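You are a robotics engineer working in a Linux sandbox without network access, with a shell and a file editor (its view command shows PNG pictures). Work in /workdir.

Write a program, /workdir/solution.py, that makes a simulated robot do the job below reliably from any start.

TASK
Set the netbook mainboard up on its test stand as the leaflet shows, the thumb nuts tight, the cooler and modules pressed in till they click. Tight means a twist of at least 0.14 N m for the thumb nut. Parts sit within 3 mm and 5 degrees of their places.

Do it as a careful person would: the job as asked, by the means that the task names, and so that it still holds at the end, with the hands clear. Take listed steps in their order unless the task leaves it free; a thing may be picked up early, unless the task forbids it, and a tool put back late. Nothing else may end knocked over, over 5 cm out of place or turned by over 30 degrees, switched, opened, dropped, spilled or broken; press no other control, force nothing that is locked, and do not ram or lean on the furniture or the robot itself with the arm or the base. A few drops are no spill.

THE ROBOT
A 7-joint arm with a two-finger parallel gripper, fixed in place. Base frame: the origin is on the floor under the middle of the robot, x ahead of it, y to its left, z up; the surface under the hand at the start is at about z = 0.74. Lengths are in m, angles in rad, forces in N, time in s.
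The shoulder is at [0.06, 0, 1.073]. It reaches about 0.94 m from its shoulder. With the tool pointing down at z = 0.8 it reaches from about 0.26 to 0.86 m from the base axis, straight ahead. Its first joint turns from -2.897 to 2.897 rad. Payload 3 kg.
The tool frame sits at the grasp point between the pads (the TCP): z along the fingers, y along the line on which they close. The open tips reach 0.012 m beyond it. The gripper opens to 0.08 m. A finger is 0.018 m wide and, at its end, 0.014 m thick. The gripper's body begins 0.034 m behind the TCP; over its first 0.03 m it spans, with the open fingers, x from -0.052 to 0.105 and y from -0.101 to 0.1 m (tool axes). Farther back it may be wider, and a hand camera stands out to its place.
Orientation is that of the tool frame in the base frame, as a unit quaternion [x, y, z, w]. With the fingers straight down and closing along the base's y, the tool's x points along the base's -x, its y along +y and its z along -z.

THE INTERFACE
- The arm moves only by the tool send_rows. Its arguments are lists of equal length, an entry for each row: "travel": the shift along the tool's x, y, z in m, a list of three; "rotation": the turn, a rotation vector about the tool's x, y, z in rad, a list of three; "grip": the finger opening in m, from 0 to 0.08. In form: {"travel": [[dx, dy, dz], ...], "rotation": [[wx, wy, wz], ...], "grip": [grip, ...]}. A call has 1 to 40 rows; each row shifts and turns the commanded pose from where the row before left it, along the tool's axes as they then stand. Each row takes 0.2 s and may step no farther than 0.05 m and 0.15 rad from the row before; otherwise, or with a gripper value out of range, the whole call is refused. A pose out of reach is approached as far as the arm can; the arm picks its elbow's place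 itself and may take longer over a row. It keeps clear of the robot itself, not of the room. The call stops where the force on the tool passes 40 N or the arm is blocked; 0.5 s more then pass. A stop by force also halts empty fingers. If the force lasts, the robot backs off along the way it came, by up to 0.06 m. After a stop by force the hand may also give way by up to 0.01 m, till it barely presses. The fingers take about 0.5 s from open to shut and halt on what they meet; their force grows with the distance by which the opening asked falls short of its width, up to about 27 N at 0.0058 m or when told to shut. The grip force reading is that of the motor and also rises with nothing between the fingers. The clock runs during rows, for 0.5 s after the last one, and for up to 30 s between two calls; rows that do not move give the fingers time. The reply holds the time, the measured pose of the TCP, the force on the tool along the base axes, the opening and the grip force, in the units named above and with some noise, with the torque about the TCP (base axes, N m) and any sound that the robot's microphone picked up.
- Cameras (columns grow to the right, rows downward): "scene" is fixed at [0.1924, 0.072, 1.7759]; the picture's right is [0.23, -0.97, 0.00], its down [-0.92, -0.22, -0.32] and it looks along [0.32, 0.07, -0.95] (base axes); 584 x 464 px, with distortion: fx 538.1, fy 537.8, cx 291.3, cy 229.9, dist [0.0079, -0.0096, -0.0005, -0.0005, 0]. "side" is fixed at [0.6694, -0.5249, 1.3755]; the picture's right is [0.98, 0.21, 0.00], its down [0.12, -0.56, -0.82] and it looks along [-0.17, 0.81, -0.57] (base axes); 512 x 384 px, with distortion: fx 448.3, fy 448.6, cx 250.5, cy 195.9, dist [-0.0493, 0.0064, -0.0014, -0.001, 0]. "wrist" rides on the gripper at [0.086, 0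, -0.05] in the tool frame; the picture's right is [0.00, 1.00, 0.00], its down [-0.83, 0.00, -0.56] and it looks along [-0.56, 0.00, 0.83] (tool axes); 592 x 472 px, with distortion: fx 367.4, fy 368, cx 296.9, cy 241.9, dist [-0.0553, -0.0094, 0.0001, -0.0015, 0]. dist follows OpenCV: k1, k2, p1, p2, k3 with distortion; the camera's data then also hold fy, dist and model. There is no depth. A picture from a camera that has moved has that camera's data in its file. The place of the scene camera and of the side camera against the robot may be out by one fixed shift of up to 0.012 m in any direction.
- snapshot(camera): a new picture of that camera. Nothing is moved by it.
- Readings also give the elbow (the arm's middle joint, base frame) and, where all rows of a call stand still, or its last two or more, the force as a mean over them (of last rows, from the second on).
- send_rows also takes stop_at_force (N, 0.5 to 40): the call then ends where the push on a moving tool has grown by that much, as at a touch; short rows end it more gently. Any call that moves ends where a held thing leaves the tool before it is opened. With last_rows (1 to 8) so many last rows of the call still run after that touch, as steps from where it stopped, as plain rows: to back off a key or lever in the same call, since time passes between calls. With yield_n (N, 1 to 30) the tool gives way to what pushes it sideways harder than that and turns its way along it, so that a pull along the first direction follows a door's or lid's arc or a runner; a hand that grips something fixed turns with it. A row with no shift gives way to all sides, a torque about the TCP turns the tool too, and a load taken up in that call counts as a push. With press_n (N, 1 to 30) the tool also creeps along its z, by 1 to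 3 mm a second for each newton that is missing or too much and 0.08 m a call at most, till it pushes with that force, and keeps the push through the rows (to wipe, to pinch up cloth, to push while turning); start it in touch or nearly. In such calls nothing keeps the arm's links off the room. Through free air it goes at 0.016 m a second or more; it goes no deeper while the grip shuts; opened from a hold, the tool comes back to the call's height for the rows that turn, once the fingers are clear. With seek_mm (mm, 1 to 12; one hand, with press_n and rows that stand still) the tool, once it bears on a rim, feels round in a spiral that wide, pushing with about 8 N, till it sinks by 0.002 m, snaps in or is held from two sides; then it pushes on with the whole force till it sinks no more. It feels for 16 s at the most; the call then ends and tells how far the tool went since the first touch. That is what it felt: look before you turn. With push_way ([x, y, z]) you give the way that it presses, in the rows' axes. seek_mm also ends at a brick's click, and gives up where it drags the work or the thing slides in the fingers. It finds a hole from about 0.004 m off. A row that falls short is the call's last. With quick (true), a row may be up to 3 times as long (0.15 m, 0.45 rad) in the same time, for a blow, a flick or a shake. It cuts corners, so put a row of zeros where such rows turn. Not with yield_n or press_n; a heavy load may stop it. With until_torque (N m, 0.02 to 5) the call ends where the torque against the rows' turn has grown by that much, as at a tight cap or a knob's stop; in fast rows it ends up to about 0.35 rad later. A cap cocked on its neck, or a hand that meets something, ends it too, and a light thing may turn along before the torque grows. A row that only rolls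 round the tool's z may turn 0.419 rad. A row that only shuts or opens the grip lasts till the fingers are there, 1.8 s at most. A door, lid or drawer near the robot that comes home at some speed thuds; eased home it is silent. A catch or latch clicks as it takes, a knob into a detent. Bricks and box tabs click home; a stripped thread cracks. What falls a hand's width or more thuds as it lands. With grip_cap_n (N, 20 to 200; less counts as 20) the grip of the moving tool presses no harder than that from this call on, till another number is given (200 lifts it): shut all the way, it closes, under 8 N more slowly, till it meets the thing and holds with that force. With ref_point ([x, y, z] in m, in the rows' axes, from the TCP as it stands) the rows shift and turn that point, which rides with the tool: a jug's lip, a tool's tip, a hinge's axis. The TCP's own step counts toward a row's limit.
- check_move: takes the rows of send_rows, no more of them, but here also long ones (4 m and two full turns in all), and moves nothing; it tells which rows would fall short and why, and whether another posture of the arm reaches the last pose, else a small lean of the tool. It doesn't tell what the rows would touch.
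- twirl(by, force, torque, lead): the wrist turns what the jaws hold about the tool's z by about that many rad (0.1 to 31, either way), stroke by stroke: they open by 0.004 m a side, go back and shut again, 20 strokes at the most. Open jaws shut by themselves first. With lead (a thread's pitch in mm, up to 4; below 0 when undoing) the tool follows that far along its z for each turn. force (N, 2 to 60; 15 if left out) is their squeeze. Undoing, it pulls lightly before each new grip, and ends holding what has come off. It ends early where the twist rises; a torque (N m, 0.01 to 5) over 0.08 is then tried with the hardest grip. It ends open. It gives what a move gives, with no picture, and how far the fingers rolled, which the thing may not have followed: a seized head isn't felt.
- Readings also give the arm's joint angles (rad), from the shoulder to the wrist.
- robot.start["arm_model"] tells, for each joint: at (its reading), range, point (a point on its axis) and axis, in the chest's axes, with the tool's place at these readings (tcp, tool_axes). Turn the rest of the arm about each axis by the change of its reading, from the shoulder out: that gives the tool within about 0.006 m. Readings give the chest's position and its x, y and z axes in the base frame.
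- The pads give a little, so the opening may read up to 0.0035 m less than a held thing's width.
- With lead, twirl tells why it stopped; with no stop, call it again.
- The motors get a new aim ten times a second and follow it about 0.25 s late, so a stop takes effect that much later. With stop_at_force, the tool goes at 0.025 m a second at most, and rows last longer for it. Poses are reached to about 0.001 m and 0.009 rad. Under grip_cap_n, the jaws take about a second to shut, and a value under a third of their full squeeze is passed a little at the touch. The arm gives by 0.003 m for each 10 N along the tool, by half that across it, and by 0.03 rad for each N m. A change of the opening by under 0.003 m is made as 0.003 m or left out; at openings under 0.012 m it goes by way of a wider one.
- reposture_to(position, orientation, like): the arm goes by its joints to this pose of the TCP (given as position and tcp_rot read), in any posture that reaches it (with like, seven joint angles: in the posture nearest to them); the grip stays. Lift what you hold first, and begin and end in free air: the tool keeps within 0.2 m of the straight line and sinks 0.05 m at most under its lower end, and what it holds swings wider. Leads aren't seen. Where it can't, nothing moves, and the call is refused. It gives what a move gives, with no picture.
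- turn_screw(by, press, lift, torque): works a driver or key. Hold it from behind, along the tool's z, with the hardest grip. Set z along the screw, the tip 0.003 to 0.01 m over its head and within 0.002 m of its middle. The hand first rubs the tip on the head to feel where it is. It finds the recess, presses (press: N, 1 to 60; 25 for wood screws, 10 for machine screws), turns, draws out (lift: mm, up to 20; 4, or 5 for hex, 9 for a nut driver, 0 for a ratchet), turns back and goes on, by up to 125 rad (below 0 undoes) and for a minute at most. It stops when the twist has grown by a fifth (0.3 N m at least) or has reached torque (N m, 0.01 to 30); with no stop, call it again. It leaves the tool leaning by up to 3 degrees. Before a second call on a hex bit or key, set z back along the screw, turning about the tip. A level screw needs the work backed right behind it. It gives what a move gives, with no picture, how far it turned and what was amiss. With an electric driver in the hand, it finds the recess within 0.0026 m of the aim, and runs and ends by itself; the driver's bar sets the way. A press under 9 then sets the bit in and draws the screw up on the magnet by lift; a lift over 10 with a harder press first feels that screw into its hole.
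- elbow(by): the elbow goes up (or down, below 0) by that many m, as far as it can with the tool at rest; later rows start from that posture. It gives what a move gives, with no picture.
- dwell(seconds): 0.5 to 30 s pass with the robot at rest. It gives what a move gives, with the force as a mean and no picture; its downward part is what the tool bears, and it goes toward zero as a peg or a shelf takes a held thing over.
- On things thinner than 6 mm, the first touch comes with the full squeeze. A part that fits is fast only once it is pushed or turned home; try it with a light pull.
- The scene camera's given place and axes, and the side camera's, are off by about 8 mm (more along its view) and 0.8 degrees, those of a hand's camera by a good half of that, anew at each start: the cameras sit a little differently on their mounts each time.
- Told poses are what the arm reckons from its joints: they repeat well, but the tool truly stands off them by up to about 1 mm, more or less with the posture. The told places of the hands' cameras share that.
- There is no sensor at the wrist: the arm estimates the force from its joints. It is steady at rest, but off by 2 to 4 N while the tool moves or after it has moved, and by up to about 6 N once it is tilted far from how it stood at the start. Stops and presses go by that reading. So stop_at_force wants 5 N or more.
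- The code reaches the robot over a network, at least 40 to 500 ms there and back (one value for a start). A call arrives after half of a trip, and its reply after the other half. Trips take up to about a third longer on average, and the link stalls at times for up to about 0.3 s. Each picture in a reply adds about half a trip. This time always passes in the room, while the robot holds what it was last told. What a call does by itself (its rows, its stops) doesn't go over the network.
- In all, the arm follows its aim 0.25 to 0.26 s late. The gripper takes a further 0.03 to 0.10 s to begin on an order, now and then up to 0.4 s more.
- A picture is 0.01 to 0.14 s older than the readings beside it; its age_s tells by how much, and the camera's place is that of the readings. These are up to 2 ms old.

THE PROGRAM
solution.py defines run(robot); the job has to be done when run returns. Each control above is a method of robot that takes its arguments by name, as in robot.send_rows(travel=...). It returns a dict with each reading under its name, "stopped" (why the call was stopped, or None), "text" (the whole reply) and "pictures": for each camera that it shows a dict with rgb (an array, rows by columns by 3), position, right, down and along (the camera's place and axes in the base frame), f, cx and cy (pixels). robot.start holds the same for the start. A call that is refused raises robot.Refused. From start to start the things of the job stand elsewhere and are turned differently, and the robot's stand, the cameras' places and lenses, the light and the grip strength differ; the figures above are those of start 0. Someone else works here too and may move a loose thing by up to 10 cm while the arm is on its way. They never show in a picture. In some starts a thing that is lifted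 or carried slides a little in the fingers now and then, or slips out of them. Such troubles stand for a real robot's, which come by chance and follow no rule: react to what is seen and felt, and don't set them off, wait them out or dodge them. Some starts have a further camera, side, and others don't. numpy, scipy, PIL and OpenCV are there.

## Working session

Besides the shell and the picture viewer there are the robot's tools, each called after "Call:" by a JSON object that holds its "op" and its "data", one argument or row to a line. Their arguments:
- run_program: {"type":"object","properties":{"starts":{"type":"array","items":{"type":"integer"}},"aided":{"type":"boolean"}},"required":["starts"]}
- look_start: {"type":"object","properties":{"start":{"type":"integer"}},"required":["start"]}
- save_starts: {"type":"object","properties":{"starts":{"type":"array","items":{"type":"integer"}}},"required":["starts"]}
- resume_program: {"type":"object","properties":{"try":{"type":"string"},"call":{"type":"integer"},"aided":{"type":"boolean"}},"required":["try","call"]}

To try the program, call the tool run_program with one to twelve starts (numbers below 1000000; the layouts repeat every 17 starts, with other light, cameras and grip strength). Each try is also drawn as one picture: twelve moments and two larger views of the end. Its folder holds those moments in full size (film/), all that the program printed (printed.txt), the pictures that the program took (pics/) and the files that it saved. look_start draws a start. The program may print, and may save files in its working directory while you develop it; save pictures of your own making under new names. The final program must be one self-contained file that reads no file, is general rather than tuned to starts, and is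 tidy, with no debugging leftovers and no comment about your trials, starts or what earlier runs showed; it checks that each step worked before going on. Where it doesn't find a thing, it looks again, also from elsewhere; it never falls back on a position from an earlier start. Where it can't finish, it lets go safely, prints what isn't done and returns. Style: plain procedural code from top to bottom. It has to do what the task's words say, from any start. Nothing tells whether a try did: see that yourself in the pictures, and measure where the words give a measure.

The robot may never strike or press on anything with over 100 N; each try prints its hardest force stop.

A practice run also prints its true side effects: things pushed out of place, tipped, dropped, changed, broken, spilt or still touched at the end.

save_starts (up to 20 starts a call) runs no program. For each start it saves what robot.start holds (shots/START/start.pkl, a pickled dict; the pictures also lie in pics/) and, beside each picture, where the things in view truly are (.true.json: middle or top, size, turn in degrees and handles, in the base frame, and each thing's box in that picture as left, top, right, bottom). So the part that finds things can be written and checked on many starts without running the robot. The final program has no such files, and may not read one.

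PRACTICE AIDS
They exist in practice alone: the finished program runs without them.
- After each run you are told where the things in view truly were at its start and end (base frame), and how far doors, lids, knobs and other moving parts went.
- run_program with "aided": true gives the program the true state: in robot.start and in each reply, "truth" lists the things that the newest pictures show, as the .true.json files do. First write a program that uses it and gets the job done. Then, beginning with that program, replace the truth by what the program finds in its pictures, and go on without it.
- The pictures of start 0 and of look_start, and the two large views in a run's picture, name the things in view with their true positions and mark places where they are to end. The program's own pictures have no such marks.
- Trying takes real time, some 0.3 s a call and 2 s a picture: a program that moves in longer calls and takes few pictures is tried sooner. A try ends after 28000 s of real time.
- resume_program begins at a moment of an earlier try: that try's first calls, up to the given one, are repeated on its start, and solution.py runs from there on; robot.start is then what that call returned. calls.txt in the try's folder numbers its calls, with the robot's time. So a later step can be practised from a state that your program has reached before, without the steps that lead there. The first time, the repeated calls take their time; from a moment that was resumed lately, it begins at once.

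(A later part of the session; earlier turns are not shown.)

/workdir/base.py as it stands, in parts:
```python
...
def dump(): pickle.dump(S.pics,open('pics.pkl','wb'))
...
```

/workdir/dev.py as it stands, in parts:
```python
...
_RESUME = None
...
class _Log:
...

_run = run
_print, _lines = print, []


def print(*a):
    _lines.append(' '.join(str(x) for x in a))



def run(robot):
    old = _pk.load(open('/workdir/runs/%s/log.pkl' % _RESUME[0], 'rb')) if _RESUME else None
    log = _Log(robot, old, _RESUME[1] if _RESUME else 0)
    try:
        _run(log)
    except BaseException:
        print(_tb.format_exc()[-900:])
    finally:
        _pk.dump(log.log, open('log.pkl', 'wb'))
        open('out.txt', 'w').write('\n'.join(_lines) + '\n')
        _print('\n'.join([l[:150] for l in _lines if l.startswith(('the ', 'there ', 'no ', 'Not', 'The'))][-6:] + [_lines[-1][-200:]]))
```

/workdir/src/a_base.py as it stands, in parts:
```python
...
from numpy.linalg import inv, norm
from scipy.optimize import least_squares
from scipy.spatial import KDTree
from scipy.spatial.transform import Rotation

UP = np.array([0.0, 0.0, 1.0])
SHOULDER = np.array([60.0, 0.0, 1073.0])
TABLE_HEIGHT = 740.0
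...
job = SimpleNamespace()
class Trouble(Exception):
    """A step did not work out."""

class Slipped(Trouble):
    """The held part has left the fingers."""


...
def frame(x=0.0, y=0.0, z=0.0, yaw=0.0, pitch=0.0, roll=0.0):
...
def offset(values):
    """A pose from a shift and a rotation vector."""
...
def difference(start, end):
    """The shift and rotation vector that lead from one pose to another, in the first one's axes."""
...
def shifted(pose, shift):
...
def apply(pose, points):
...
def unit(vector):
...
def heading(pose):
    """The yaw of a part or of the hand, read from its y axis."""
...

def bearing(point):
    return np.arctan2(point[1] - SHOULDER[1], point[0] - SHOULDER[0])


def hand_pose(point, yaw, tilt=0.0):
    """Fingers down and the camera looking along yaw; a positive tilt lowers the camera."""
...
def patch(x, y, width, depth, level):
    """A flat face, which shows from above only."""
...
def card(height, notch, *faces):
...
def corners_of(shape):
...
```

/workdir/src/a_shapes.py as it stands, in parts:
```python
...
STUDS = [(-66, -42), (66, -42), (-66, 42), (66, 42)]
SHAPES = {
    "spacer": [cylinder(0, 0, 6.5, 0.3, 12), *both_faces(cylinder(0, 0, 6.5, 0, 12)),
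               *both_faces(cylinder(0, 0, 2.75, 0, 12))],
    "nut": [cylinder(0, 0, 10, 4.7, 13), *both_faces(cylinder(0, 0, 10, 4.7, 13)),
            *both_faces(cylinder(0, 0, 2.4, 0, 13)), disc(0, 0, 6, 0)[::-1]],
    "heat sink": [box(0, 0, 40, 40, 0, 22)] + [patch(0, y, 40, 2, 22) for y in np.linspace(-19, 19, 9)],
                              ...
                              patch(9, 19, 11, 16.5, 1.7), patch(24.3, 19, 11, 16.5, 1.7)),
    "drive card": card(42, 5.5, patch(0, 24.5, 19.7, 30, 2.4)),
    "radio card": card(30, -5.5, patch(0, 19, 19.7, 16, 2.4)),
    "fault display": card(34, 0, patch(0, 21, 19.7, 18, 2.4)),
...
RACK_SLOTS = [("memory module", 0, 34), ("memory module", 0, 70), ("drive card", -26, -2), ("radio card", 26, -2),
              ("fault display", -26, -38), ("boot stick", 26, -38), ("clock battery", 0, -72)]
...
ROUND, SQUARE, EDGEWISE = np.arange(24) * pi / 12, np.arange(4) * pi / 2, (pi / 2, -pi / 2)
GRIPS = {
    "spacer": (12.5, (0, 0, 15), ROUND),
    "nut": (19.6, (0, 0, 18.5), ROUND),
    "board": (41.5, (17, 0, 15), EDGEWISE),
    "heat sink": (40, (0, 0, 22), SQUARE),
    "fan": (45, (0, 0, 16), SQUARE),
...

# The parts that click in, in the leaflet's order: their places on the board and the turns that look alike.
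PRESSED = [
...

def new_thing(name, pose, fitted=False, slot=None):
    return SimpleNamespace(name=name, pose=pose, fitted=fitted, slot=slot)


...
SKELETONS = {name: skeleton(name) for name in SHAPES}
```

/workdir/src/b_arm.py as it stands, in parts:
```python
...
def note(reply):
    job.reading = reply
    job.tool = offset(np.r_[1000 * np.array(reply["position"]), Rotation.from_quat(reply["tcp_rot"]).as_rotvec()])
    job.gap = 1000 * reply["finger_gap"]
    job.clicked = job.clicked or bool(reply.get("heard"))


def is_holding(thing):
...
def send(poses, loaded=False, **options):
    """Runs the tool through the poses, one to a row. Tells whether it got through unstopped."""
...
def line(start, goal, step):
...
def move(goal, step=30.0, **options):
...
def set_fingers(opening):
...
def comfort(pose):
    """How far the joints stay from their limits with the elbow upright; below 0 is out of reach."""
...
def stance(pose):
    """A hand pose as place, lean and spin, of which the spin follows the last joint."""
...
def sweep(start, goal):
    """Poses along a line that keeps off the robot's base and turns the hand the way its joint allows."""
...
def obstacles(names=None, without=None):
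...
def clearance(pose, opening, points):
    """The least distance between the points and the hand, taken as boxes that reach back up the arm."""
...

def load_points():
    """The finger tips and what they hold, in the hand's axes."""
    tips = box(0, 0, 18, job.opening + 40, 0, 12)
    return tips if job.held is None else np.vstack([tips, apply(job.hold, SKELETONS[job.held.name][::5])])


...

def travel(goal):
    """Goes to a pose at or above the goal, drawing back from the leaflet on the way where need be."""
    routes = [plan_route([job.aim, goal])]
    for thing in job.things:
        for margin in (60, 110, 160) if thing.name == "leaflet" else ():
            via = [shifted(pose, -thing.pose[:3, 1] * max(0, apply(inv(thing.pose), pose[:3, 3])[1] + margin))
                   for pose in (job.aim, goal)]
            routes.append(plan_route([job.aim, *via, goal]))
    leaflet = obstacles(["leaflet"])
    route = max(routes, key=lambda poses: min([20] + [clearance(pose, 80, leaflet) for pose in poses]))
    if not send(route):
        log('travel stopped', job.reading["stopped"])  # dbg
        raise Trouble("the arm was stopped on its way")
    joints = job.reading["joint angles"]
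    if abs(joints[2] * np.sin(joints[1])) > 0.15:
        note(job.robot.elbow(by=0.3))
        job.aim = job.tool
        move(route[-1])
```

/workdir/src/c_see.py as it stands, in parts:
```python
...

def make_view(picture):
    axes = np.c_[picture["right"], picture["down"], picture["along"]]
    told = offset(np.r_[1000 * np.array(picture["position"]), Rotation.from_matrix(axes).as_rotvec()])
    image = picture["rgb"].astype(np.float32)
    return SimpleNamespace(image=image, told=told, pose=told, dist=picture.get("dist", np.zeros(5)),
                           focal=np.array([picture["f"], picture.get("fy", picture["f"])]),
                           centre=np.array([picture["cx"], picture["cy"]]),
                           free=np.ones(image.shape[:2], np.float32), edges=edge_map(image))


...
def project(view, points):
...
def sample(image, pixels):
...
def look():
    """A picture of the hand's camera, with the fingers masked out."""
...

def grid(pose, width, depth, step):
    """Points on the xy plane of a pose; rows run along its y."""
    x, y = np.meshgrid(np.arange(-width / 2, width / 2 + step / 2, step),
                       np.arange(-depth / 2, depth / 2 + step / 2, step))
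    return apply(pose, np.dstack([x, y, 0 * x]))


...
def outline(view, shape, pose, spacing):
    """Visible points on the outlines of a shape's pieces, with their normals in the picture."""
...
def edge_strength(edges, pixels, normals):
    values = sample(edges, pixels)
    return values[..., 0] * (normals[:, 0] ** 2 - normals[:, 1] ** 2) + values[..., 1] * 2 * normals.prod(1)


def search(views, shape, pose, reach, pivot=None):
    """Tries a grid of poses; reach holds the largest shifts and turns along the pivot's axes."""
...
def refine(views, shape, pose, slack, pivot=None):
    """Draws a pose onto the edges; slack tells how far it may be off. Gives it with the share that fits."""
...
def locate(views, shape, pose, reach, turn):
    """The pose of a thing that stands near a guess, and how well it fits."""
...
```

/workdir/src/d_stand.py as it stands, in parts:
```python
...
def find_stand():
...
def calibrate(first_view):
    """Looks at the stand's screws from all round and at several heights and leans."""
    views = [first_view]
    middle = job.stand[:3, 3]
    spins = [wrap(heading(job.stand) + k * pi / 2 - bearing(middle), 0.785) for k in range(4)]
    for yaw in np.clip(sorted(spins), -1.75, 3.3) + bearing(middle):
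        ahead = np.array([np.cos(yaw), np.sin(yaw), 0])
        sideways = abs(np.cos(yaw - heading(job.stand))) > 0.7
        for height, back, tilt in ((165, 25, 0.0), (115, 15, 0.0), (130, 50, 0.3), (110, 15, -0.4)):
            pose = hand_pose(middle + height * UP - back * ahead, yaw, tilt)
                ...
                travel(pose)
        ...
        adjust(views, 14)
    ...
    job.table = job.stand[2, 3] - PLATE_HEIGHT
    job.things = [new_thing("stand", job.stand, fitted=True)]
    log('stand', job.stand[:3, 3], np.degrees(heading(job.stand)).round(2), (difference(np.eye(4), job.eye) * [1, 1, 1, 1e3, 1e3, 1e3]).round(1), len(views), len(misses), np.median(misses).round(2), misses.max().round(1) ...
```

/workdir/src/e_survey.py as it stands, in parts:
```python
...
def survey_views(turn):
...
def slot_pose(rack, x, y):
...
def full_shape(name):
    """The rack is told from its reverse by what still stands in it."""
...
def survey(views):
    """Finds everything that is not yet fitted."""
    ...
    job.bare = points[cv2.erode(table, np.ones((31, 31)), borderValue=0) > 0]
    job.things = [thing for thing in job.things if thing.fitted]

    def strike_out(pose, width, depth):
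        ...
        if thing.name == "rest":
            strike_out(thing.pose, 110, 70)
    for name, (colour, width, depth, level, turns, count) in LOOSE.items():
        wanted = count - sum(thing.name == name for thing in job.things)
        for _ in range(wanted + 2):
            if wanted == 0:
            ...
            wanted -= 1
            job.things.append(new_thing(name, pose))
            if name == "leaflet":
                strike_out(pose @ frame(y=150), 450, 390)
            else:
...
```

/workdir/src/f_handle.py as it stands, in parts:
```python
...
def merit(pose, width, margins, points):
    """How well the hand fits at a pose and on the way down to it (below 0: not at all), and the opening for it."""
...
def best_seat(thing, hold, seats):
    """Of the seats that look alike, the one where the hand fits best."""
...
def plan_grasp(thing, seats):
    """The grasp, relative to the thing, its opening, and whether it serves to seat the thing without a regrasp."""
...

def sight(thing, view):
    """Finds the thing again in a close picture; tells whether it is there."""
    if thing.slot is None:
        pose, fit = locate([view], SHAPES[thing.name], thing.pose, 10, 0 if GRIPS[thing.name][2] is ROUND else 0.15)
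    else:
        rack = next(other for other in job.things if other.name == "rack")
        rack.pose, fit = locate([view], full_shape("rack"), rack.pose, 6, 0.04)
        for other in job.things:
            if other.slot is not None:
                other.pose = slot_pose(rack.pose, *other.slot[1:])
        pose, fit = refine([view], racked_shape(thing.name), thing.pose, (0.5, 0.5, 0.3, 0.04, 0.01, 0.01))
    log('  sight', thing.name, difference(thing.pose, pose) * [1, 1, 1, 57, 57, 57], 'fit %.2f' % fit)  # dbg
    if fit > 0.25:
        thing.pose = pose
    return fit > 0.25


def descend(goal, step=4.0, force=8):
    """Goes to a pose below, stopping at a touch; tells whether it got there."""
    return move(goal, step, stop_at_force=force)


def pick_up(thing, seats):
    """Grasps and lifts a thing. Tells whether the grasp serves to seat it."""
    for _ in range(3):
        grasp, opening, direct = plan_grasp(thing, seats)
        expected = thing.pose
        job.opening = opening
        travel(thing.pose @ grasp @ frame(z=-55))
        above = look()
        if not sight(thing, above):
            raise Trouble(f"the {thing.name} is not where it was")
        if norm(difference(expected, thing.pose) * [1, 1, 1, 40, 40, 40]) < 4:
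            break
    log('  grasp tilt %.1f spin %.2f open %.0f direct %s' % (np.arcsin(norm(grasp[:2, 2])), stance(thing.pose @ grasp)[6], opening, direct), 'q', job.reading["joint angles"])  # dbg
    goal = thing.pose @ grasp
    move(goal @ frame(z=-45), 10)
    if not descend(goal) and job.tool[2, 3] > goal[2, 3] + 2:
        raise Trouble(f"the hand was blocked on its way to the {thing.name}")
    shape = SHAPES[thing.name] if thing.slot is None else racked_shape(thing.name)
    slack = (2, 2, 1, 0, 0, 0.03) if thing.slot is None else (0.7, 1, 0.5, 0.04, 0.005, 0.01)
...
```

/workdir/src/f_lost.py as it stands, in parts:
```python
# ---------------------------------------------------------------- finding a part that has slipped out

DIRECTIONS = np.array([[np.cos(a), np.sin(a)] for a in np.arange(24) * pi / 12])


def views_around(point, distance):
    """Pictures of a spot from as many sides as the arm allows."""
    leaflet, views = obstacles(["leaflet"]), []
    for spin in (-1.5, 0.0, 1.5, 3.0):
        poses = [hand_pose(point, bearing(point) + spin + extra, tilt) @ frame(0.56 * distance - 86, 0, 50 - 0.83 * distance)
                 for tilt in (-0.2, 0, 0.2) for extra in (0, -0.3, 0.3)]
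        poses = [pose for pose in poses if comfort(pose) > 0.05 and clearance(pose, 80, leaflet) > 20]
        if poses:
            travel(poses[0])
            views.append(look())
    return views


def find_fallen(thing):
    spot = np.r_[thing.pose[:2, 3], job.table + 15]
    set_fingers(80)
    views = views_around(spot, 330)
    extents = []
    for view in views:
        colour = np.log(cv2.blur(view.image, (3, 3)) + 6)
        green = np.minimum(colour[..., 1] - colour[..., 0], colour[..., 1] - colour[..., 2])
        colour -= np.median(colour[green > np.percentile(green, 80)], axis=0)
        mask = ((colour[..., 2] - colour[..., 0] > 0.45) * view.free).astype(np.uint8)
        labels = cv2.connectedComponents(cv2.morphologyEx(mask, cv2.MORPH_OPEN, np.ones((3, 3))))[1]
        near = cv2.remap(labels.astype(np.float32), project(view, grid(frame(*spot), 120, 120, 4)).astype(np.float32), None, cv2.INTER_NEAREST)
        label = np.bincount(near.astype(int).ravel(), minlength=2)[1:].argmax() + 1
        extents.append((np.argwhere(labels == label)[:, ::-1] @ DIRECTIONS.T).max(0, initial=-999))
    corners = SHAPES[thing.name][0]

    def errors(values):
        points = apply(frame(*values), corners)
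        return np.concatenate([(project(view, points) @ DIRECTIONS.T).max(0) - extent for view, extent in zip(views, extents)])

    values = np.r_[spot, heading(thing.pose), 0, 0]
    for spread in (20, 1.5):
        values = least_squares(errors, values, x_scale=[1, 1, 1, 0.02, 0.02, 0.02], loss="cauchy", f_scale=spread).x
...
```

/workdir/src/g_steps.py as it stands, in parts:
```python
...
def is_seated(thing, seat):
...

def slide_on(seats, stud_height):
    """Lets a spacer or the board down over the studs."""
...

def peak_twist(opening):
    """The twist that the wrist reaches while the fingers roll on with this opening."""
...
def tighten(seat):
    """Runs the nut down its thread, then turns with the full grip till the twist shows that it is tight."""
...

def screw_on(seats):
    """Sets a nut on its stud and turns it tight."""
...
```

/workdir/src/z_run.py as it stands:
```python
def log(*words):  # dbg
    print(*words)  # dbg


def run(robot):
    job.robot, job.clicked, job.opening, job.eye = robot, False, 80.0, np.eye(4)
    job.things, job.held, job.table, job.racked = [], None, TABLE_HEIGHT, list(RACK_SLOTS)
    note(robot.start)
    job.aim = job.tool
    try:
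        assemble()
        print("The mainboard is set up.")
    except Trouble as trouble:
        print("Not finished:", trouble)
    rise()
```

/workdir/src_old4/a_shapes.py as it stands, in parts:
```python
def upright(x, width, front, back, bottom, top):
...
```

View /workdir/tmp/a.png

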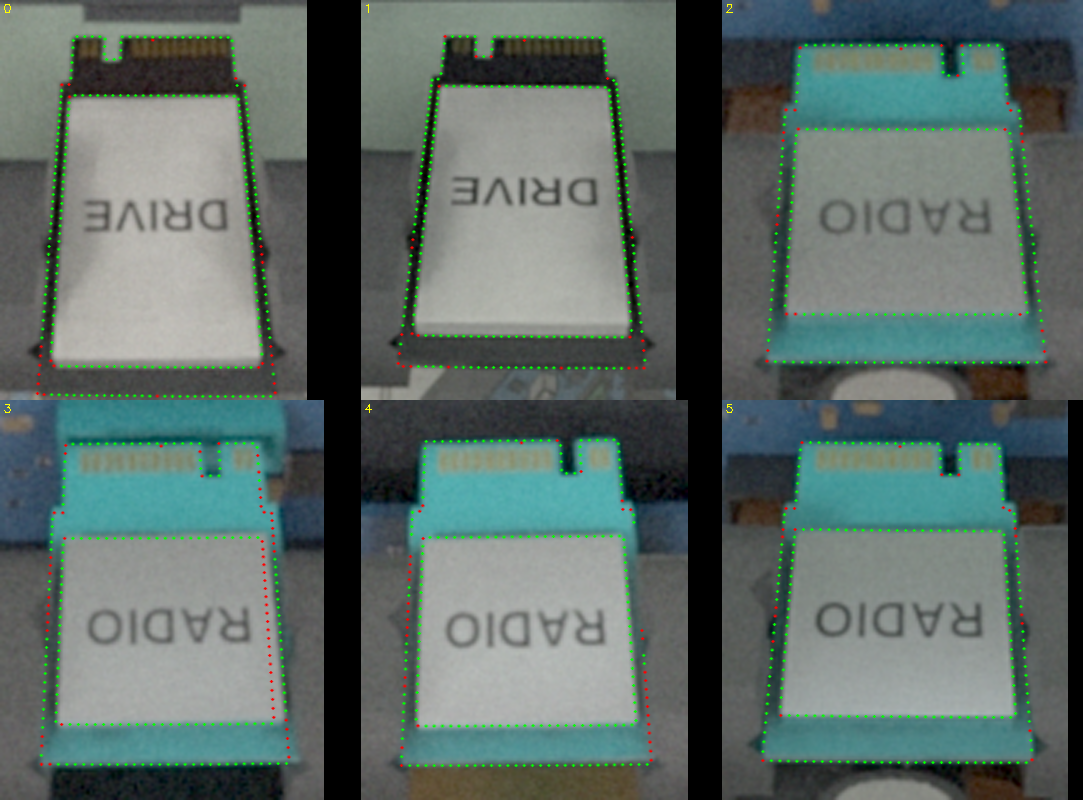

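```bash
cd /workdir && python3 - <<'E'
p='src/a_shapes.py';s=open(p).read()
s=s.replace("card(42, 5.5, patch(0, 24.5, 19.7, 30, 2.4))","card(42, 5, patch(0, 24.85, 19.7, 29.5, 2.4))").replace("card(30, -5.5, patch(0, 19, 19.7, 16, 2.4))","card(30, -5, patch(0, 18.7, 19.5, 16.6, 2.4))")
i=s.index("# The parts that click in");j=s.index("def new_thing")
s=s[:i]+"\n"+s[j:]
s=s.replace('''def new_thing(name, pose, fitted=False, slot=None):
    return SimpleNamespace(name=name, pose=pose, fitted=fitted, slot=slot)
''','''def new_thing(name, pose, fixed=False, slot=None):
    """A thing is fixed once it is fitted, and has strayed once it may lie in any way."""
    return SimpleNamespace(name=name, pose=pose, fixed=fixed, slot=slot, strayed=False)


def forget(thing):
    job.things = [other for other in job.things if other is not thing]


def is_card(thing):
    return any(thing.name == slot[0] for slot in RACK_SLOTS)


def bounds(name):
    """The middle and the size of the box around a thing."""
    corners = corners_of(SHAPES[name])
    return (corners.max(0) + corners.min(0)) / 2, corners.max(0) - corners.min(0)
''')
open(p,'w').write(s)

p='src/a_base.py';s=open(p).read()
s=s.replace('''def bearing(point):''','''def lean_of(pose):
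    return np.arccos(np.clip(pose[2, 2], -1, 1))


def bearing(point):''')
s=s.replace("from scipy.optimize","from scipy.ndimage import gaussian_filter\nfrom scipy.optimize").replace("from scipy.spatial import KDTree\n","")
open(p,'w').write(s)

p='src/b_arm.py';s=open(p).read()
s=s.replace('''    job.clicked = job.clicked or bool(reply.get("heard"))''','''    job.clicked = job.clicked or any(sound in str(reply.get("heard")) for sound in ("snap", "click"))''')
i=s.index("def load_points");j=s.index("def travel")
s=s[:i]+'''def ground(points, margin):
    """How high the table, or what stands on it, reaches within the margin around each point."""
    corner = points.reshape(-1, 3).min(0)[:2] - margin - 2
    cells = (points[..., :2] - corner).astype(int)
    heights = np.full(cells.reshape(-1, 2).max(0)[::-1] + margin + 2, job.table, np.float32)
    solids = [apply(thing.pose, piece.reshape(-1, 3)) for thing in job.things if thing.name != "leaflet"
              for piece in SHAPES[thing.name]]
    for solid in sorted(solids, key=lambda solid: solid[:, 2].max()):
        cv2.fillConvexPoly(heights, cv2.convexHull((solid[:, :2] - corner).astype(np.int32)), solid[:, 2].max())
    heights = cv2.dilate(heights, cv2.getStructuringElement(cv2.MORPH_ELLIPSE, (2 * margin + 1,) * 2))
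    return heights[cells[..., 1], cells[..., 0]]


def finger_tips(opening):
    return np.array([[x, side * (opening / 2 + y), 12.2] for x in (-9, 9) for side in (-1, 1) for y in (0, 14)])


def underside():
    """The foremost points of the hand and of what it holds, in the hand's axes."""
    body = [[x, y, -34] for x in (-24, 24) for y in range(-100, 101, 20)]
    body += [[x, y, z] for x, z in ((-52, -43), (74, -55), (96, -43)) for y in (-14, 14)]
    load = [] if job.held is None else [apply(job.hold, SKELETONS[job.held.name])]
    return np.vstack([finger_tips(job.opening), body] + load)


def raised(pose, level):
    return shifted(pose, UP * max(0, level - apply(pose, underside())[:, 2].min()))


def rise():
    move(raised(job.aim, job.table + 80), 8)


def plan_route(stops):
    """Up, along the stops and over what is in the way; a load stays low, so that it cannot fall far."""
    if job.held is None:
        stops = [raised(pose, job.table + 80) for pose in stops]
    track = [stops[0]] + [pose for a, b in zip(stops, stops[1:]) for pose in sweep(a, b)]
    if job.held is not None:
        places = np.array([pose[:3, 3] for pose in track])
        points = np.array([apply(pose, underside()) for pose in track])
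        needed = places[:, 2] + (ground(points, 16) + 11 - points[..., 2]).max(1)
        needed[[0, -1]] = np.maximum(needed, places[:, 2])[[0, -1]]
        way = np.r_[0, np.cumsum(norm(np.diff(places[:, :2], axis=0), axis=1))]
        levels = (needed - 0.7 * np.maximum(abs(way - way[:, None]) - 8, 0)).max(1)
        track = [shifted(pose, UP * (level - pose[2, 3])) for pose, level in zip(track, levels)]
    climb = line(job.aim, track[0], 15 if job.held is None else 5)
    return climb + [pose for a, b in zip(track, track[1:]) for pose in line(a, b, 48)]


'''+s[j:]
open(p,'w').write(s)

p='src/c_see.py';s=open(p).read()
s=s.replace('''def grid(pose''','''def cover(view, pieces, margin):
    """The pixels that some solids and faces cover, widened or narrowed by a margin."""
    mask = np.zeros_like(view.free)
    for piece in pieces:
        cv2.fillConvexPoly(mask, cv2.convexHull(project(view, piece.reshape(-1, 3)).astype(np.int32)), 1)
    return (cv2.dilate if margin > 0 else cv2.erode)(mask, np.ones((2 * abs(margin) + 1,) * 2))


def colour_counts(view, mask):
    """Each pixel's bin by hue and lightness, and how often each bin occurs under the mask."""
    red, green, blue = np.moveaxis(np.log(cv2.blur(view.image, (3, 3)) + 12), -1, 0)
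    bins = [25 * (red - green) + 45, 25 * (blue - green) + 45, 4 * green - 9]
    bins = np.ravel_multi_index([values.astype(int) for values in bins], COLOUR_BINS, mode="clip")
    counts = np.bincount(bins.ravel(), (mask * view.free).ravel(), np.prod(COLOUR_BINS))
    return bins, gaussian_filter(counts.reshape(COLOUR_BINS), (0.8, 0.8, 1.2)).ravel()


def learn_colours(thing, views):
    for view in views:
        mask = cover(view, [apply(thing.pose, piece) for piece in SHAPES[thing.name]], -1)
        job.colours[thing.name] = job.colours.get(thing.name, 0) + colour_counts(view, mask)[1].astype(np.float32)


def grid(pose''')
s=s.replace('''def make_view''','''COLOUR_BINS = (90, 90, 14)


def make_view''')
s=s.replace('''    return values[..., 0] * (normals[:, 0] ** 2 - normals[:, 1] ** 2) + values[..., 1] * 2 * normals.prod(1)''','''    return values[..., 0] * (normals[..., 0] ** 2 - normals[..., 1] ** 2) + values[..., 1] * 2 * normals.prod(-1)''')
open(p,'w').write(s)

p='src/d_stand.py';s=open(p).read()
s=s.replace("fitted=True)]","fixed=True)]\n    job.board = job.stand @ frame(0, 5, 14)")
open(p,'w').write(s)
p='src/e_survey.py';s=open(p).read()
s=s.replace("if thing.fitted]","if thing.fixed or thing.strayed]")
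s=s.replace('''            strike_out(thing.pose, 110, 70)
''','''            strike_out(thing.pose, 110, 70)
        if thing.strayed:
            strike_out(thing.pose, *bounds(thing.name)[1][:2] + 16)
''')
s=s.replace('''            job.things.append(new_thing(name, pose))
''','''            job.things.append(new_thing(name, pose))
            learn_colours(job.things[-1], views if name in GRIPS else [])
''')
open(p,'w').write(s)

p='src/f_handle.py';s=open(p).read()
i=s.index("def sight(")
s=s[:i]+'''def sight(thing, view):
    """Finds the thing again in a close picture; tells whether it is there."""
    if thing.slot is None:
        pose, fit = locate([view], SHAPES[thing.name], thing.pose, 10, 0 if GRIPS[thing.name][2] is ROUND else 0.15)
        log('  sight', thing.name, difference(thing.pose, pose) * [1, 1, 1, 57, 57, 57], 'fit %.2f' % fit)  # dbg
        if fit > 0.22:
            thing.pose = pose
        return fit > 0.22
    rack = next(other for other in job.things if other.name == "rack")
    pose, fit = locate([view], full_shape("rack"), rack.pose, 6, 0.04)
    log('  sight', thing.name, difference(rack.pose, pose) * [1, 1, 1, 57, 57, 57], 'fit %.2f' % fit)  # dbg
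    if fit > 0.18:
        rack.pose = pose
        for other in job.things:
            if other.slot is not None:
                other.pose = slot_pose(pose, *other.slot[1:])
    return fit > 0.18


def descend(goal, step=4.0, force=8):
    """Goes to a pose below, stopping at a touch; tells whether it got there."""
    return move(goal, step, stop_at_force=force)


def reach_for(thing, goal):
    move(goal @ frame(z=-45), 10)
    if not descend(goal) and norm(difference(goal, job.tool)[:3]) > 2.5:
        raise Trouble(f"the hand was blocked on its way to the {thing.name}")


def take_hold(thing, point, axis):
    """Shuts the fingers on a thing and lifts it clear. They centre its point and line its axis up with theirs."""
    set_fingers(GRIPS[thing.name][0] - 2)
    if not is_holding(thing):
        raise Trouble(f"the fingers missed the {thing.name}")
    hold = inv(job.tool) @ thing.pose
    held_at = apply(hold, point) * [1, 0, 1]
    hold = offset(np.r_[0, 0, 0, np.cross(hold[:3, :3] @ axis, [0, 1, 0])]) @ hold
    job.held, job.hold = thing, shifted(hold, held_at - apply(hold, point))
    log('  gap %.1f' % job.gap, job.reading['finger_force'], held_at)  # dbg
    forget(thing)
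    if thing.slot is not None:
        job.racked.remove(thing.slot)
    if thing.name == "board" and not thing.strayed:
        job.things.append(new_thing("rest", thing.pose, fixed=True))
    thing.slot, thing.strayed = None, True
    move(shifted(job.aim, 10 * UP), 2)


def pick_up(thing, seats):
    """Grasps and lifts a thing that stands the right way up. Tells whether the grasp serves to seat it."""
    for _ in range(3):
        grasp, job.opening, direct = plan_grasp(thing, seats)
        expected = thing.pose
        travel(thing.pose @ grasp @ frame(z=-55))
        views = [look()]
        if not sight(thing, views[0]):
            raise Trouble(f"the {thing.name} is not where it was")
        if norm(difference(expected, thing.pose) * [1, 1, 1, 40, 40, 40]) < 4:
            break
    log('  grasp tilt %.1f spin %.2f open %.0f direct %s' % (np.arcsin(norm(grasp[:2, 2])), stance(thing.pose @ grasp)[6], job.opening, direct), 'q', job.reading["joint angles"])  # dbg
    reach_for(thing, thing.pose @ grasp)
    views.append(look())
    if not is_card(thing):
        pose, fit = refine(views, SHAPES[thing.name], thing.pose, (2, 2, 1, 0, 0, 0.03))
        log('  close', difference(thing.pose, pose) * [1, 1, 1, 57, 57, 57], 'fit %.2f' % fit)  # dbg
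        thing.pose = pose
    learn_colours(thing, views)
    take_hold(thing, GRIPS[thing.name][1], grasp[:3, 1])
    return direct


def measure_hold():
    """Sees how the held part sits in the fingers now."""
    view, shape = look(), SHAPES[job.held.name]
    expected = job.tool @ job.hold
    near, near_fit = refine([view], shape, expected, (0.5, 0.3, 0.5, 0.005, 0.01, 0.01), job.tool)
    far = search([view], shape, expected, (7, 0, 9, 0, 0.3, 0), job.tool)
    far, far_fit = refine([view], shape, far, (2, 0.3, 2, 0.005, 0.05, 0.01), job.tool)
    log('  hold near', difference(job.tool, near @ inv(job.hold)) * [1, 1, 1, 57, 57, 57], '%.2f' % near_fit, 'far', difference(job.tool, far @ inv(job.hold)) * [1, 1, 1, 57, 57, 57], '%.2f' % far_fit, 'call', len(job.robot.log) - 1)  # dbg
    job.hold = inv(job.tool) @ (far if far_fit > max(near_fit + 0.1, 0.3) else near)


def pitch_in_hand():
    """How far the held part's top leans towards the camera while the hand is upright."""
    return np.arctan2(job.hold[0, 2], -job.hold[2, 2])


def height_over(seat):
    return (job.tool @ job.hold)[2, 3] - seat[2, 3]


def bring_over(seats):
    """Carries the held part to above its seat; gives the seat chosen."""
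    seat = best_seat(job.held, job.hold, seats)[1]
    travel(seat @ inv(job.hold))
    measure_hold()
    return seat


def lower(seat, rim):
    """Lowers the held part past the rim of its seat, till it touches; gives the height left."""
    target, bias = seat @ inv(job.hold), np.zeros(3)
    descend(shifted(target, UP * (rim + 7)), 3)
    for height in rim + np.array([5, 3.5, 2, 0.5]):
        bias = np.clip(bias + 0.5 * (target - job.tool)[:3, 3] * [1, 1, 0], -1, 1)
        if not descend(shifted(target, bias + UP * height), 2, 7) or height_over(seat) > height + 2:
            return height_over(seat)
    error = (job.tool - target)[:2, 3]  # dbg
    descend(shifted(target, bias - 1.5 * UP), 1.2, 7)
    log('  lower err', error, 'end', (job.tool - target)[:3, 3], 'F', job.reading["ft_force"], bool(job.reading["stopped"]))  # dbg
    return height_over(seat)


def feel_in(seat):
    """Rubs the held part round on the rim that it bears on, till it sinks in. Tells whether it did so at the seat."""
    send([job.aim] * 2, loaded=True, press_n=8, seek_mm=5, push_way=(-job.tool[2, :3]).tolist())
    job.aim = job.tool
    off = (job.tool @ job.hold - seat)[:3, 3]
    log('  seek', off, job.reading["stopped"], job.reading["ft_force"])  # dbg
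    return "sank" in (job.reading["stopped"] or "") and norm(off[:2]) < 5.5


def let_go():
    """Takes the load off, opens a little and rises; the thing is then taken to be where it was held."""
    thing = job.held
    move(job.tool, loaded=True)
    thing.pose = job.tool @ job.hold
    job.held = None
    job.things.append(thing)
    set_fingers(min(80, GRIPS[thing.name][0] + 7))
    move(shifted(job.aim, 55 * UP), 8)
    return thing


def set_down(tilt):
    """Puts the held thing on a free spot of the table, with the hand at this tilt."""
    spots = job.bare[::23]
    spots = spots[abs(norm((spots - SHOULDER)[:, :2], axis=1) - 550) < 130]
    points = obstacles()
    room = np.array([norm((points[::3] - spot)[:, :2], axis=1).min() for spot in spots])
    costs = norm(spots - job.tool[:3, 3], axis=1) - 8 * np.minimum(room - bounds(job.held.name)[1].max() / 2, 60)
    choices = []
    for index in np.argsort(costs)[:160:4]:
        for spin in (0, pi / 2, -pi / 2, pi):
            pose = raised(hand_pose(spots[index] - 50 * UP, bearing(spots[index]) + spin, tilt), job.table)
            value = min(merit(pose, GRIPS[job.held.name][0], (6,), points)[0], 1)
            choices.append((600 * value - costs[index] - 30 * abs(stance(pose)[6] - stance(job.tool)[6]), pose))
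    pose = max(choices, key=lambda choice: choice[0])[1]
    travel(pose)
    descend(shifted(pose, -1.5 * UP), 1.5, 6)
    log('  set down tilt %.2f' % tilt, job.tool[:3, 3], (job.tool - pose)[2, 3].round(1), job.reading["ft_force"])  # dbg
    return let_go()


'''
open(p,'w').write(s)

open('src/f_lost.py','w').write('''# ---------------------------------------------------------------- finding a part that has slipped out

DIRECTIONS = np.array([[np.cos(a), np.sin(a)] for a in np.arange(20) * pi / 10])
CUBE_TURNS = Rotation.create_group("O").as_matrix()


def views_around(point, distance):
    """Pictures of a spot from as many sides as the arm allows."""
    leaflet, views = obstacles(["leaflet"]), []
    for spin in (-1.5, 0.0, 1.5, 3.0):
        poses = [hand_pose(point, bearing(point) + spin + extra, tilt)
                 @ frame(0.56 * distance - 86, 0, 50 - 0.83 * distance)
                 for tilt in (-0.15, 0.1, -0.4, 0.3) for extra in (0, -0.3, 0.3, -0.6, 0.6)]
        poses = [raised(pose, job.table + 80) for pose in poses]
        pose = next((pose for pose in poses if comfort(pose) > 0.05 and clearance(pose, 80, leaflet) > 20), None)
        if pose is not None:
            travel(pose)
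            views.append(look())
    return views


def likeness(view, name):
    """How much each pixel speaks for the part. What is known to stand about is left out."""
    bins, scene = colour_counts(view, 1)
    part = job.colours[name] / job.colours[name].sum()
    known = [apply(thing.pose, piece) for thing in job.things if thing.name != "rest"
             for piece in SHAPES[thing.name][thing.name in ("stand", "board", "rack"):]]
    share = part / (part + 3 * scene / scene.sum() + 1e-5)
    return (share[bins] * view.free * (1 - cover(view, known, 1))).astype(np.float32)


def likely_places(name, views, around, reach, count):
    """The points at which the pictures agree best on a patch of the part's colours."""
    size = np.sqrt(np.prod(np.sort(bounds(name)[1])[1:]))
    points = grid(frame(*around), 2 * reach, 2 * reach, max(2, reach / 120))
    points[..., 2] = ground(points, 1)
    points = np.vstack([points + UP * height for height in (2, 7, 13, 22)])
    votes, counts = 0, 0
    for view in views:
        spread = 0.25 * size * view.focal[0] / norm(view.pose[:3, 3] - around)
        values = likeness(view, name)
        blobs = cv2.GaussianBlur(values, (0, 0), spread) - cv2.GaussianBlur(values, (0, 0), 3 * spread)
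        pixels = project(view, points)
        votes, counts = votes + np.sqrt(np.maximum(sample(blobs, pixels), 0)), counts + sample(view.free, pixels)
    votes, places = votes / (counts + 0.5), []
    for _ in range(count):
        places.append(points[np.unravel_index(votes.argmax(), votes.shape)])
        log('    place', places[-1], votes.max().round(2))  # dbg
        votes[norm((points - places[-1])[..., :2], axis=2) < size + 5] = 0
    return places


def silhouette_scores(views, maps, points, width):
    """For many placings of a part's corners: how well their outlines part its colours from the rest."""
    scores = 0
    for view, values in zip(views, maps):
        step = width * view.focal[0] / norm(view.pose[:3, 3] - points[0, 0])
        pixels = project(view, points).astype(np.float32)
        rim = np.take_along_axis(pixels, (pixels @ DIRECTIONS.T).argmax(1)[..., None], 1)
        sides = np.repeat(np.roll(rim, -1, 1) - rim, 3, 1)
        stops = np.repeat(rim, 3, 1) + sides * np.tile([1 / 6, 1 / 2, 5 / 6], len(DIRECTIONS))[:, None]
        normals, lengths = unit(sides) @ [[0, -1], [1, 0]], norm(sides, axis=2)
        values, edges = (cv2.GaussianBlur(layer, (0, 0), 0.5 * step) for layer in (values, view.edges))
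        contrast = sample(values, stops - step * normals) - sample(values, stops + step * normals)
        scores = scores + ((contrast + 0.7 * edge_strength(edges, stops, normals)) * lengths).sum(1) / lengths.sum(1)
    return scores


def fit_freely(name, views, place):
    """The pose of a part that lies near a place in any way, and how well it fits."""
    shape, (middle, size) = SHAPES[name], bounds(name)
    corners = corners_of(shape) - middle
    corners = corners[ConvexHull(corners, qhull_options="QJ").vertices]
    maps = [likeness(view, name) for view in views]
    chance, radius = np.random.default_rng(0), norm(size) / 2
    turns = Rotation.from_rotvec(chance.uniform(-pi, pi, (480, 1)) * UP).as_matrix() @ np.tile(CUBE_TURNS, (20, 1, 1))
    places = np.tile(place, (len(turns), 1))
    for spread in (0.25, 0.2, 0.15, 0.1, 0.07, 0.05, 0.03, 0.02):
        copies = 4800 // len(turns)
        turns = Rotation.from_rotvec(chance.normal(0, spread, (4800, 3))).as_matrix() @ np.tile(turns, (copies, 1, 1))
        places = np.tile(places, (copies, 1)) + chance.normal(0, 0.6 * spread * radius, (4800, 3))
        points = corners @ turns.transpose(0, 2, 1) + places[:, None]
        scores = silhouette_scores(views, maps, points, 0.6 + 0.5 * spread * radius)
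        best = np.argsort(-scores + np.maximum(job.table - 1 - points[..., 2].min(1), 0))[:120]
        turns, places = turns[best], places[best]
    found = []
    for turn in CUBE_TURNS[abs(abs(CUBE_TURNS) @ size - size).max(1) < 3]:
        pose = offset(np.r_[places[0], Rotation.from_matrix(turns[0] @ turn).as_rotvec()])
        pose = search(views, shape, pose @ frame(*-middle), (2, 2, 2, 0, 0, 0))
        for _ in range(2):
            pose, fit = refine(views, shape, pose, (2, 2, 2, 0.1, 0.1, 0.1), pose @ frame(*middle))
        found.append(((fit - 0.15) * sum(len(outline(view, shape, pose, 3)[0]) for view in views), pose, fit))
    _, pose, fit = max(found, key=lambda entry: entry[0])
    log('    fit', apply(pose, middle), 'lean %.0f fit %.2f sil %.2f' % (57.3 * lean_of(pose), fit, scores.max() / len(views)), sorted([(round(e), round(57.3 * lean_of(q))) for e, q, f in found])[::-1][:8])  # dbg
    return pose, fit


def find_again(thing, reach):
    """Looks for a part that may have fallen: first around its last place, then all over the table."""
    forget(thing)
    set_fingers(80)
    middle, size = bounds(thing.name)
    spot = np.r_[apply(thing.pose, middle)[:2], job.table + 10]
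    for around, reach in ((spot, reach), (spot, 220), (job.stand[:3, 3], 480)):
        distance = 150 + size.max() + reach * (reach > 40)
        views = survey_views(0.4) if reach > 400 else views_around(around, distance)
        for place in likely_places(thing.name, views, around, reach, 1 if reach <= 40 else 3):
            close = views if reach <= 40 else views_around(place, 150 + size.max())
            if len(close) < 2:
                continue
            pose, fit = fit_freely(thing.name, close, likely_places(thing.name, close, place, 16, 1)[0])
            apart = [norm(apply(other.pose, middle) - apply(pose, middle)) for other in job.things
                     if other.name == thing.name]
            if fit > 0.25 and min(apart, default=99) > 6:
                upside_down = thing.name == "spacer" and pose[2, 2] < 0
                thing.pose = pose @ frame(z=12, roll=pi) if upside_down else pose
                job.things.append(thing)
                return
    raise Lost(f"the {thing.name} could not be found again")


# ---------------------------------------------------------------- righting a part that has fallen over

LEAST_TILT, MOST_TILT = -0.85, 0.55


def next_pitch(pitch):
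    """The next rest on the way to upright for a part that lies at this pitch."""
    return 0.0 if abs(pitch) < 2.2 else np.sign(pitch) * pi / 2


def pick_up_fallen(thing):
    """Grasps a lying part with the hand tilted towards its top, so that tilting back will raise it."""
    width, _, yaws = GRIPS[thing.name]
    middle, size = bounds(thing.name)
    point = np.array([0, 0, size[2] - 10]) if is_card(thing) else middle
    centre, plans = apply(thing.pose, point), []
    forget(thing)
    points = obstacles()
    for axis in [frame(yaw=yaw)[:3, 1] for yaw in yaws]:
        across = thing.pose[:3, :3] @ axis
        yaw = np.arctan2(-across[0], across[1])
        top = thing.pose[:3, 2] @ frame(yaw=yaw)[:3, :3]
        pitch = np.arctan2(-top[0], top[2])
        for tilt in np.linspace(LEAST_TILT, MOST_TILT, 11) if abs(across[2]) < 0.5 else ():
            wanted = next_pitch(pitch) - pitch + tilt
            short = abs(pitch - tilt) / 2 if is_card(thing) else max(wanted - MOST_TILT, LEAST_TILT - wanted, 0)
            poses = [hand_pose(centre, yaw, tilt) @ frame(-x, 0, -3) for x in range(-8, 9, 2)]
            tips = np.array([apply(pose, finger_tips(width + 4)) for pose in poses])
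            backs = np.maximum((ground(tips, 1) + 0.3 - tips[..., 2]).max(1) / np.cos(tilt), 0)
            depths = np.minimum(9 - abs(np.arange(-8, 9, 2)), 9.2 - backs)
            best = np.argmax(np.minimum(depths, 4.5) - 0.01 * abs(np.arange(-8, 9, 2)))
            pose = poses[best] @ frame(z=-backs[best])
            value, opening = merit(pose, width, (5, 2.5), points)
            if value > 0:
                value = min(value, 0.6) + 0.1 * min(depths[best], 4) - short - abs(across[2]) - 0.05 * abs(tilt)
                plans.append((value, pose, opening, axis))
    job.things.append(thing)
    if not plans:
        raise Trouble(f"there is no room to grasp the {thing.name}")
    _, pose, job.opening, axis = max(plans, key=lambda plan: plan[0])
    log('  rescue lean %.0f hand' % (57.3 * lean_of(thing.pose)), stance(pose)[3:], apply(inv(pose), centre), job.opening, 'value %.2f' % _)  # dbg
    travel(pose @ frame(z=-45))
    reach_for(thing, pose)
    take_hold(thing, point, axis)


def swing_card():
    raise Lost("cannot swing")


def fetch(thing, seats):
    """Takes a part in a grasp that serves to seat it, setting it down and righting it as often as that needs."""
    for _ in range(6):
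        if lean_of(thing.pose) < (0.4 if is_card(thing) or thing.name == "board" else 0.1):
            if pick_up(thing, seats):
                return
            set_down(-pitch_in_hand())
            continue
        pitch = lean_of(thing.pose)
        pick_up_fallen(thing)
        if is_card(thing):
            return swing_card()
        goal = np.sign(pitch_in_hand()) * next_pitch(pitch)
        set_down(np.clip(goal - pitch_in_hand(), LEAST_TILT, MOST_TILT))
        find_again(thing, 40)
    raise Trouble(f"the {thing.name} could not be righted")


''')
p='src/a_base.py';s=open(p).read()
s=s.replace("from scipy.spatial.transform","from scipy.spatial import ConvexHull\nfrom scipy.spatial.transform")
s=s.replace('''class Slipped''','''class Lost(Exception):
    """The job cannot go on."""


class Slipped''')
open(p,'w').write(s)

p='src/g_steps.py';s=open(p).read()
i=s.index("def slide_on");j=s.index("def peak_twist")
s=s[:i]+'''def slide_on(seats, rim):
    """Lets a spacer or the board down over the studs."""
    seat = bring_over(seats)
    if lower(seat, rim) > 2 and not (feel_in(seat) and height_over(seat) < 5):
        return False
    return is_seated(let_go(), seat)


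'''+s[j:]
i=s.index("def screw_on")
s=s[:i]+'''def screw_on(seats, rim):
    """Sets a nut on its stud and turns it tight."""
    seat = bring_over(seats)
    if lower(seat, rim) > 5.2 and not feel_in(seat):
        return False
    nut, job.held = job.held, None
    nut.pose = seat
    job.things.append(nut)
    tight = tighten(seat)
    move(shifted(job.aim, 55 * UP), 8)
    return is_seated(nut, seat) and tight


def push(travel_left):
    """Pushes down harder and harder, giving way sideways, till there is a click."""
    floor = job.tool[2, 3] - travel_left
    while not job.clicked and job.reading["ft_force"][2] < 32 and job.tool[2, 3] > floor:
        if not move(shifted(job.aim, np.array(job.reading["ft_force"]) * [0.08, 0.08, 0] - 1.2 * UP), loaded=True):
            break
    log('  press %.1f' % (job.tool[2, 3] - floor - travel_left), job.reading["ft_force"], job.clicked)  # dbg


def press_with_tips(thing, seat):
    """Presses on a part that stands in its socket, with the shut fingers."""
    top = hand_pose(apply(seat, (0, 0, bounds(thing.name)[1][2] + 12.2)), heading(job.tool))
    set_fingers(0)
    move(shifted(top, 12 * UP), 10)
    descend(shifted(top, -UP), 1.2, 7)
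    push(5)
    move(shifted(job.tool, 50 * UP), 8)


def press_home(seats, rim):
    """Pushes a part into its socket till it clicks."""
    seat = bring_over(seats)
    job.clicked = False
    for shift in (0, 1.3, -1.3, 2.6, -2.6):
        # The fingers centre the part one way; across that, other places are tried where it meets the rim.
        if lower(shifted(seat, shift * unit(job.tool[:3, 0] * [1, 1, 0])), rim) < 3.5:
            break
        move(shifted(job.tool, 6 * UP), 3)
        measure_hold()
    else:
        return False
    set_fingers(0)
    push(height_over(seat) + 3)
    thing = let_go()
    if not job.clicked:
        press_with_tips(thing, seat)
    is_seated(thing, seat)
    return job.clicked


# Each step: the part, its place on the mounted board, the turns that look alike, the height of the rim
# that it has to pass, and the way to fit it.
STEPS = ([("spacer", frame(x, y, -14), ROUND, 20.4, slide_on) for x, y in STUDS[::-1]]
         + [("board", frame(), (0,), 8.4, slide_on)]
         + [("nut", frame(x, y), ROUND, 6.5, screw_on) for x, y in STUDS[::-1]]
         + [("heat sink", frame(-24, 0, 1.5), (0, pi), 5.5, press_home),
            ("fan", frame(-24, 0, 18.5), SQUARE, 5, press_home),
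            ("memory module", frame(14, 12, 0, pi / 2), (0,), 6, press_home),
            ("memory module", frame(35, 12, 0, pi / 2), (0,), 6, press_home),
            ("drive card", frame(-24, 43), (0,), 6, press_home),
            ("radio card", frame(-24, -43), (0,), 6, press_home),
            ("fault display", frame(24, -44), (0,), 6, press_home),
            ("boot stick", frame(60, 0, 0, pi / 2), (0,), 11, press_home),
            ("clock battery", frame(-66, 0, 0, pi / 2), (0,), 6, press_home)])


def choose_part(name, seat):
    """The part to use next: one that is already in work, else the first in the rack or the nearest."""
    for turn in (0.0, 1.3, -1.3):
        loose = [thing for thing in job.things if thing.name == name and not thing.fixed]
        if loose:
            return min(loose, key=lambda thing: thing.slot[2] if thing.slot
                       else norm((thing.pose - seat)[:2, 3]) - 1000 * thing.strayed)
        survey(survey_views(turn))
    raise Lost(f"no {name} was found")


def fit_part(name, seats, rim, finish):
    """Fetches a part and fits it on its seat, looking for it anew whenever something goes wrong."""
    for attempt in range(10):
        checkpoint()  # dbg
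        try:
            if job.missing is not None:
                find_again(job.missing, 110)
                job.missing = None
            thing = job.held or choose_part(name, seats[0])
            log(name, 't %.0f' % job.reading["t"], 'call', len(job.robot.log))  # dbg
            if job.held is None:
                fetch(thing, seats)
            if finish(seats, rim):
                thing.fixed = True
                return
            print(f"The {name} did not go home.")
            if job.held is None:
                job.missing = thing
            elif not is_card(thing) and attempt % 2:
                set_down(-pitch_in_hand())
        except Slipped as trouble:
            print(f"Trying again: {trouble}.")
            log('  at call', len(job.robot.log) - 1, job.tool[:3, 3])  # dbg
            job.held.pose = job.tool @ job.hold
            job.missing, job.held = job.held, None
        except Trouble as trouble:
            print(f"Trying again: {trouble}.")
            if job.held is None and job.missing is None:
                set_fingers(min(80, job.gap + 6))
                if thing.strayed:
                    job.missing = thing
                else:
                    survey(survey_views(attempt * 1.3))
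    raise Lost(f"the {name} would not go on")


def measure_board():
    """Sees where the board has come to lie, within the play of its holes."""
    views = []
    for turn in (pi / 2, pi):
        travel(hand_pose(job.board[:3, 3] + 90 * UP, heading(job.board) + turn))
        views.append(look())
    pose, fit = refine(views, SHAPES["board"], job.board, (1, 1, 0.3, 0, 0, 0.01))
    log('board', difference(job.board, pose) * [1, 1, 1, 57, 57, 57], fit)  # dbg
    job.board = pose


def assemble():
    if not job.things:  # dbg
      calibrate(find_stand())
      survey(survey_views(0))
    for name, place, turns, rim, finish in STEPS[job.done:]:
        if name == "heat sink":
            measure_board()
        fit_part(name, [job.board @ place @ frame(yaw=turn) for turn in turns], rim, finish)
        job.done += 1


'''
open(p,'w').write(s)
open('src/z_run.py','w').write('''def log(*words):  # dbg
    print(*words)  # dbg


def run(robot):
    job.robot, job.clicked, job.opening, job.eye, job.table = robot, False, 80.0, np.eye(4), TABLE_HEIGHT
    job.things, job.racked, job.colours, job.held, job.missing, job.done = [], list(RACK_SLOTS), {}, None, None, 0
    note(robot.start)
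    job.aim = job.tool
    restore()  # dbg
    try:
        assemble()
        print("The mainboard is set up.")
    except (Trouble, Lost) as trouble:
        print("Not finished:", trouble)
    rise()
''')
s=open('dev.py').read()
i=s.index('_run = run')
s=s[:i]+'''_run = run
_print, _lines, _states = print, [], {}


def print(*a):
    _lines.append(' '.join(str(x) for x in a))


def checkpoint():
    import zlib
    _states[len(job.robot.log) - 1 + _BASE] = zlib.compress(_pk.dumps({k: v for k, v in vars(job).items() if k != 'robot'}), 1)


def load_state(run, call):
    import zlib
    vars(job).update(_pk.loads(zlib.decompress(_pk.load(open('/workdir/runs/%s/states.pkl' % run, 'rb'))[call])))


def restore():
    if _RESUME:
        load_state(*_RESUME)


_BASE = _RESUME[1] if _RESUME else 0


def run(robot):
    log = _Log(robot)
    try:
        _run(log)
    except BaseException:
        print(_tb.format_exc()[-900:])
    finally:
        _pk.dump(log.log, open('log.pkl', 'wb'))
        _pk.dump(_states, open('states.pkl', 'wb'))
        open('out.txt', 'w').write('\\n'.join(_lines) + '\\n')
        _print('\\n'.join([l[:150] for l in _lines if l.startswith(('Try', 'Not', 'The'))][-6:] + [_lines[-1][-200:]]))
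'''
open('dev.py','w').write(s)
E
./build && head -5 runs/023_start22/calls.txt && sed -n '347,350p' runs/023_start22/calls.txt && python3 show.py 023_start22 345 356 | cut -c1-120
```

```text
1 3.5 s send_rows
2 3.8 s snapshot
3 7.5 s send_rows
4 7.7 s snapshot
5 9.1 s send_rows
347 950.5 s send_rows
348 954.5 s send_rows
349 955.9 s elbow
350 956.8 s send_rows
345 send_ 1 946.0 [642.1 -33.1 759.8] g19.0 19.6 [-0.3, -0.7, 2.3]   
346 send_ 7 948.1 [641.7 -33.5 771.4] g19.0 19.5 [0.9, -0.6, -0.2]   
347 send_ 34 950.5 [630.3  -7.5 799.5] g17.0 0.2 [0.6, 0.9, 0.6]  stopped in row 9: the held thing left the tool; the co
348 send_ 16 954.5 [629.4   3.2 891.9] g17.0 0.2 [0.2, -0.5, -1.2]   
349 elbow 0 by=0.3 955.9 [629.6   2.7 893.1] g17.0 0.1 [0.6, 0.3, 1.0]   
350 send_ 1 956.8 [629.6   2.9 892.8] g17.0 0.0 [0.7, 0.3, 1.1]   
351 snapshot
352 send_ 15 961.0 [619.5  -7.7 892.2] g17.0 0.1 [2.1, 0.1, 1.5]   
353 snapshot
354 send_ 15 965.1 [629.  -17.6 892.5] g17.0 0.0 [2.2, -1.0, 1.9]   
355 snapshot
356 send_ 15 969.1 [639.8  -8.9 891.6] g17.0 0.1 [0.8, 0.1, 0.2]   
```

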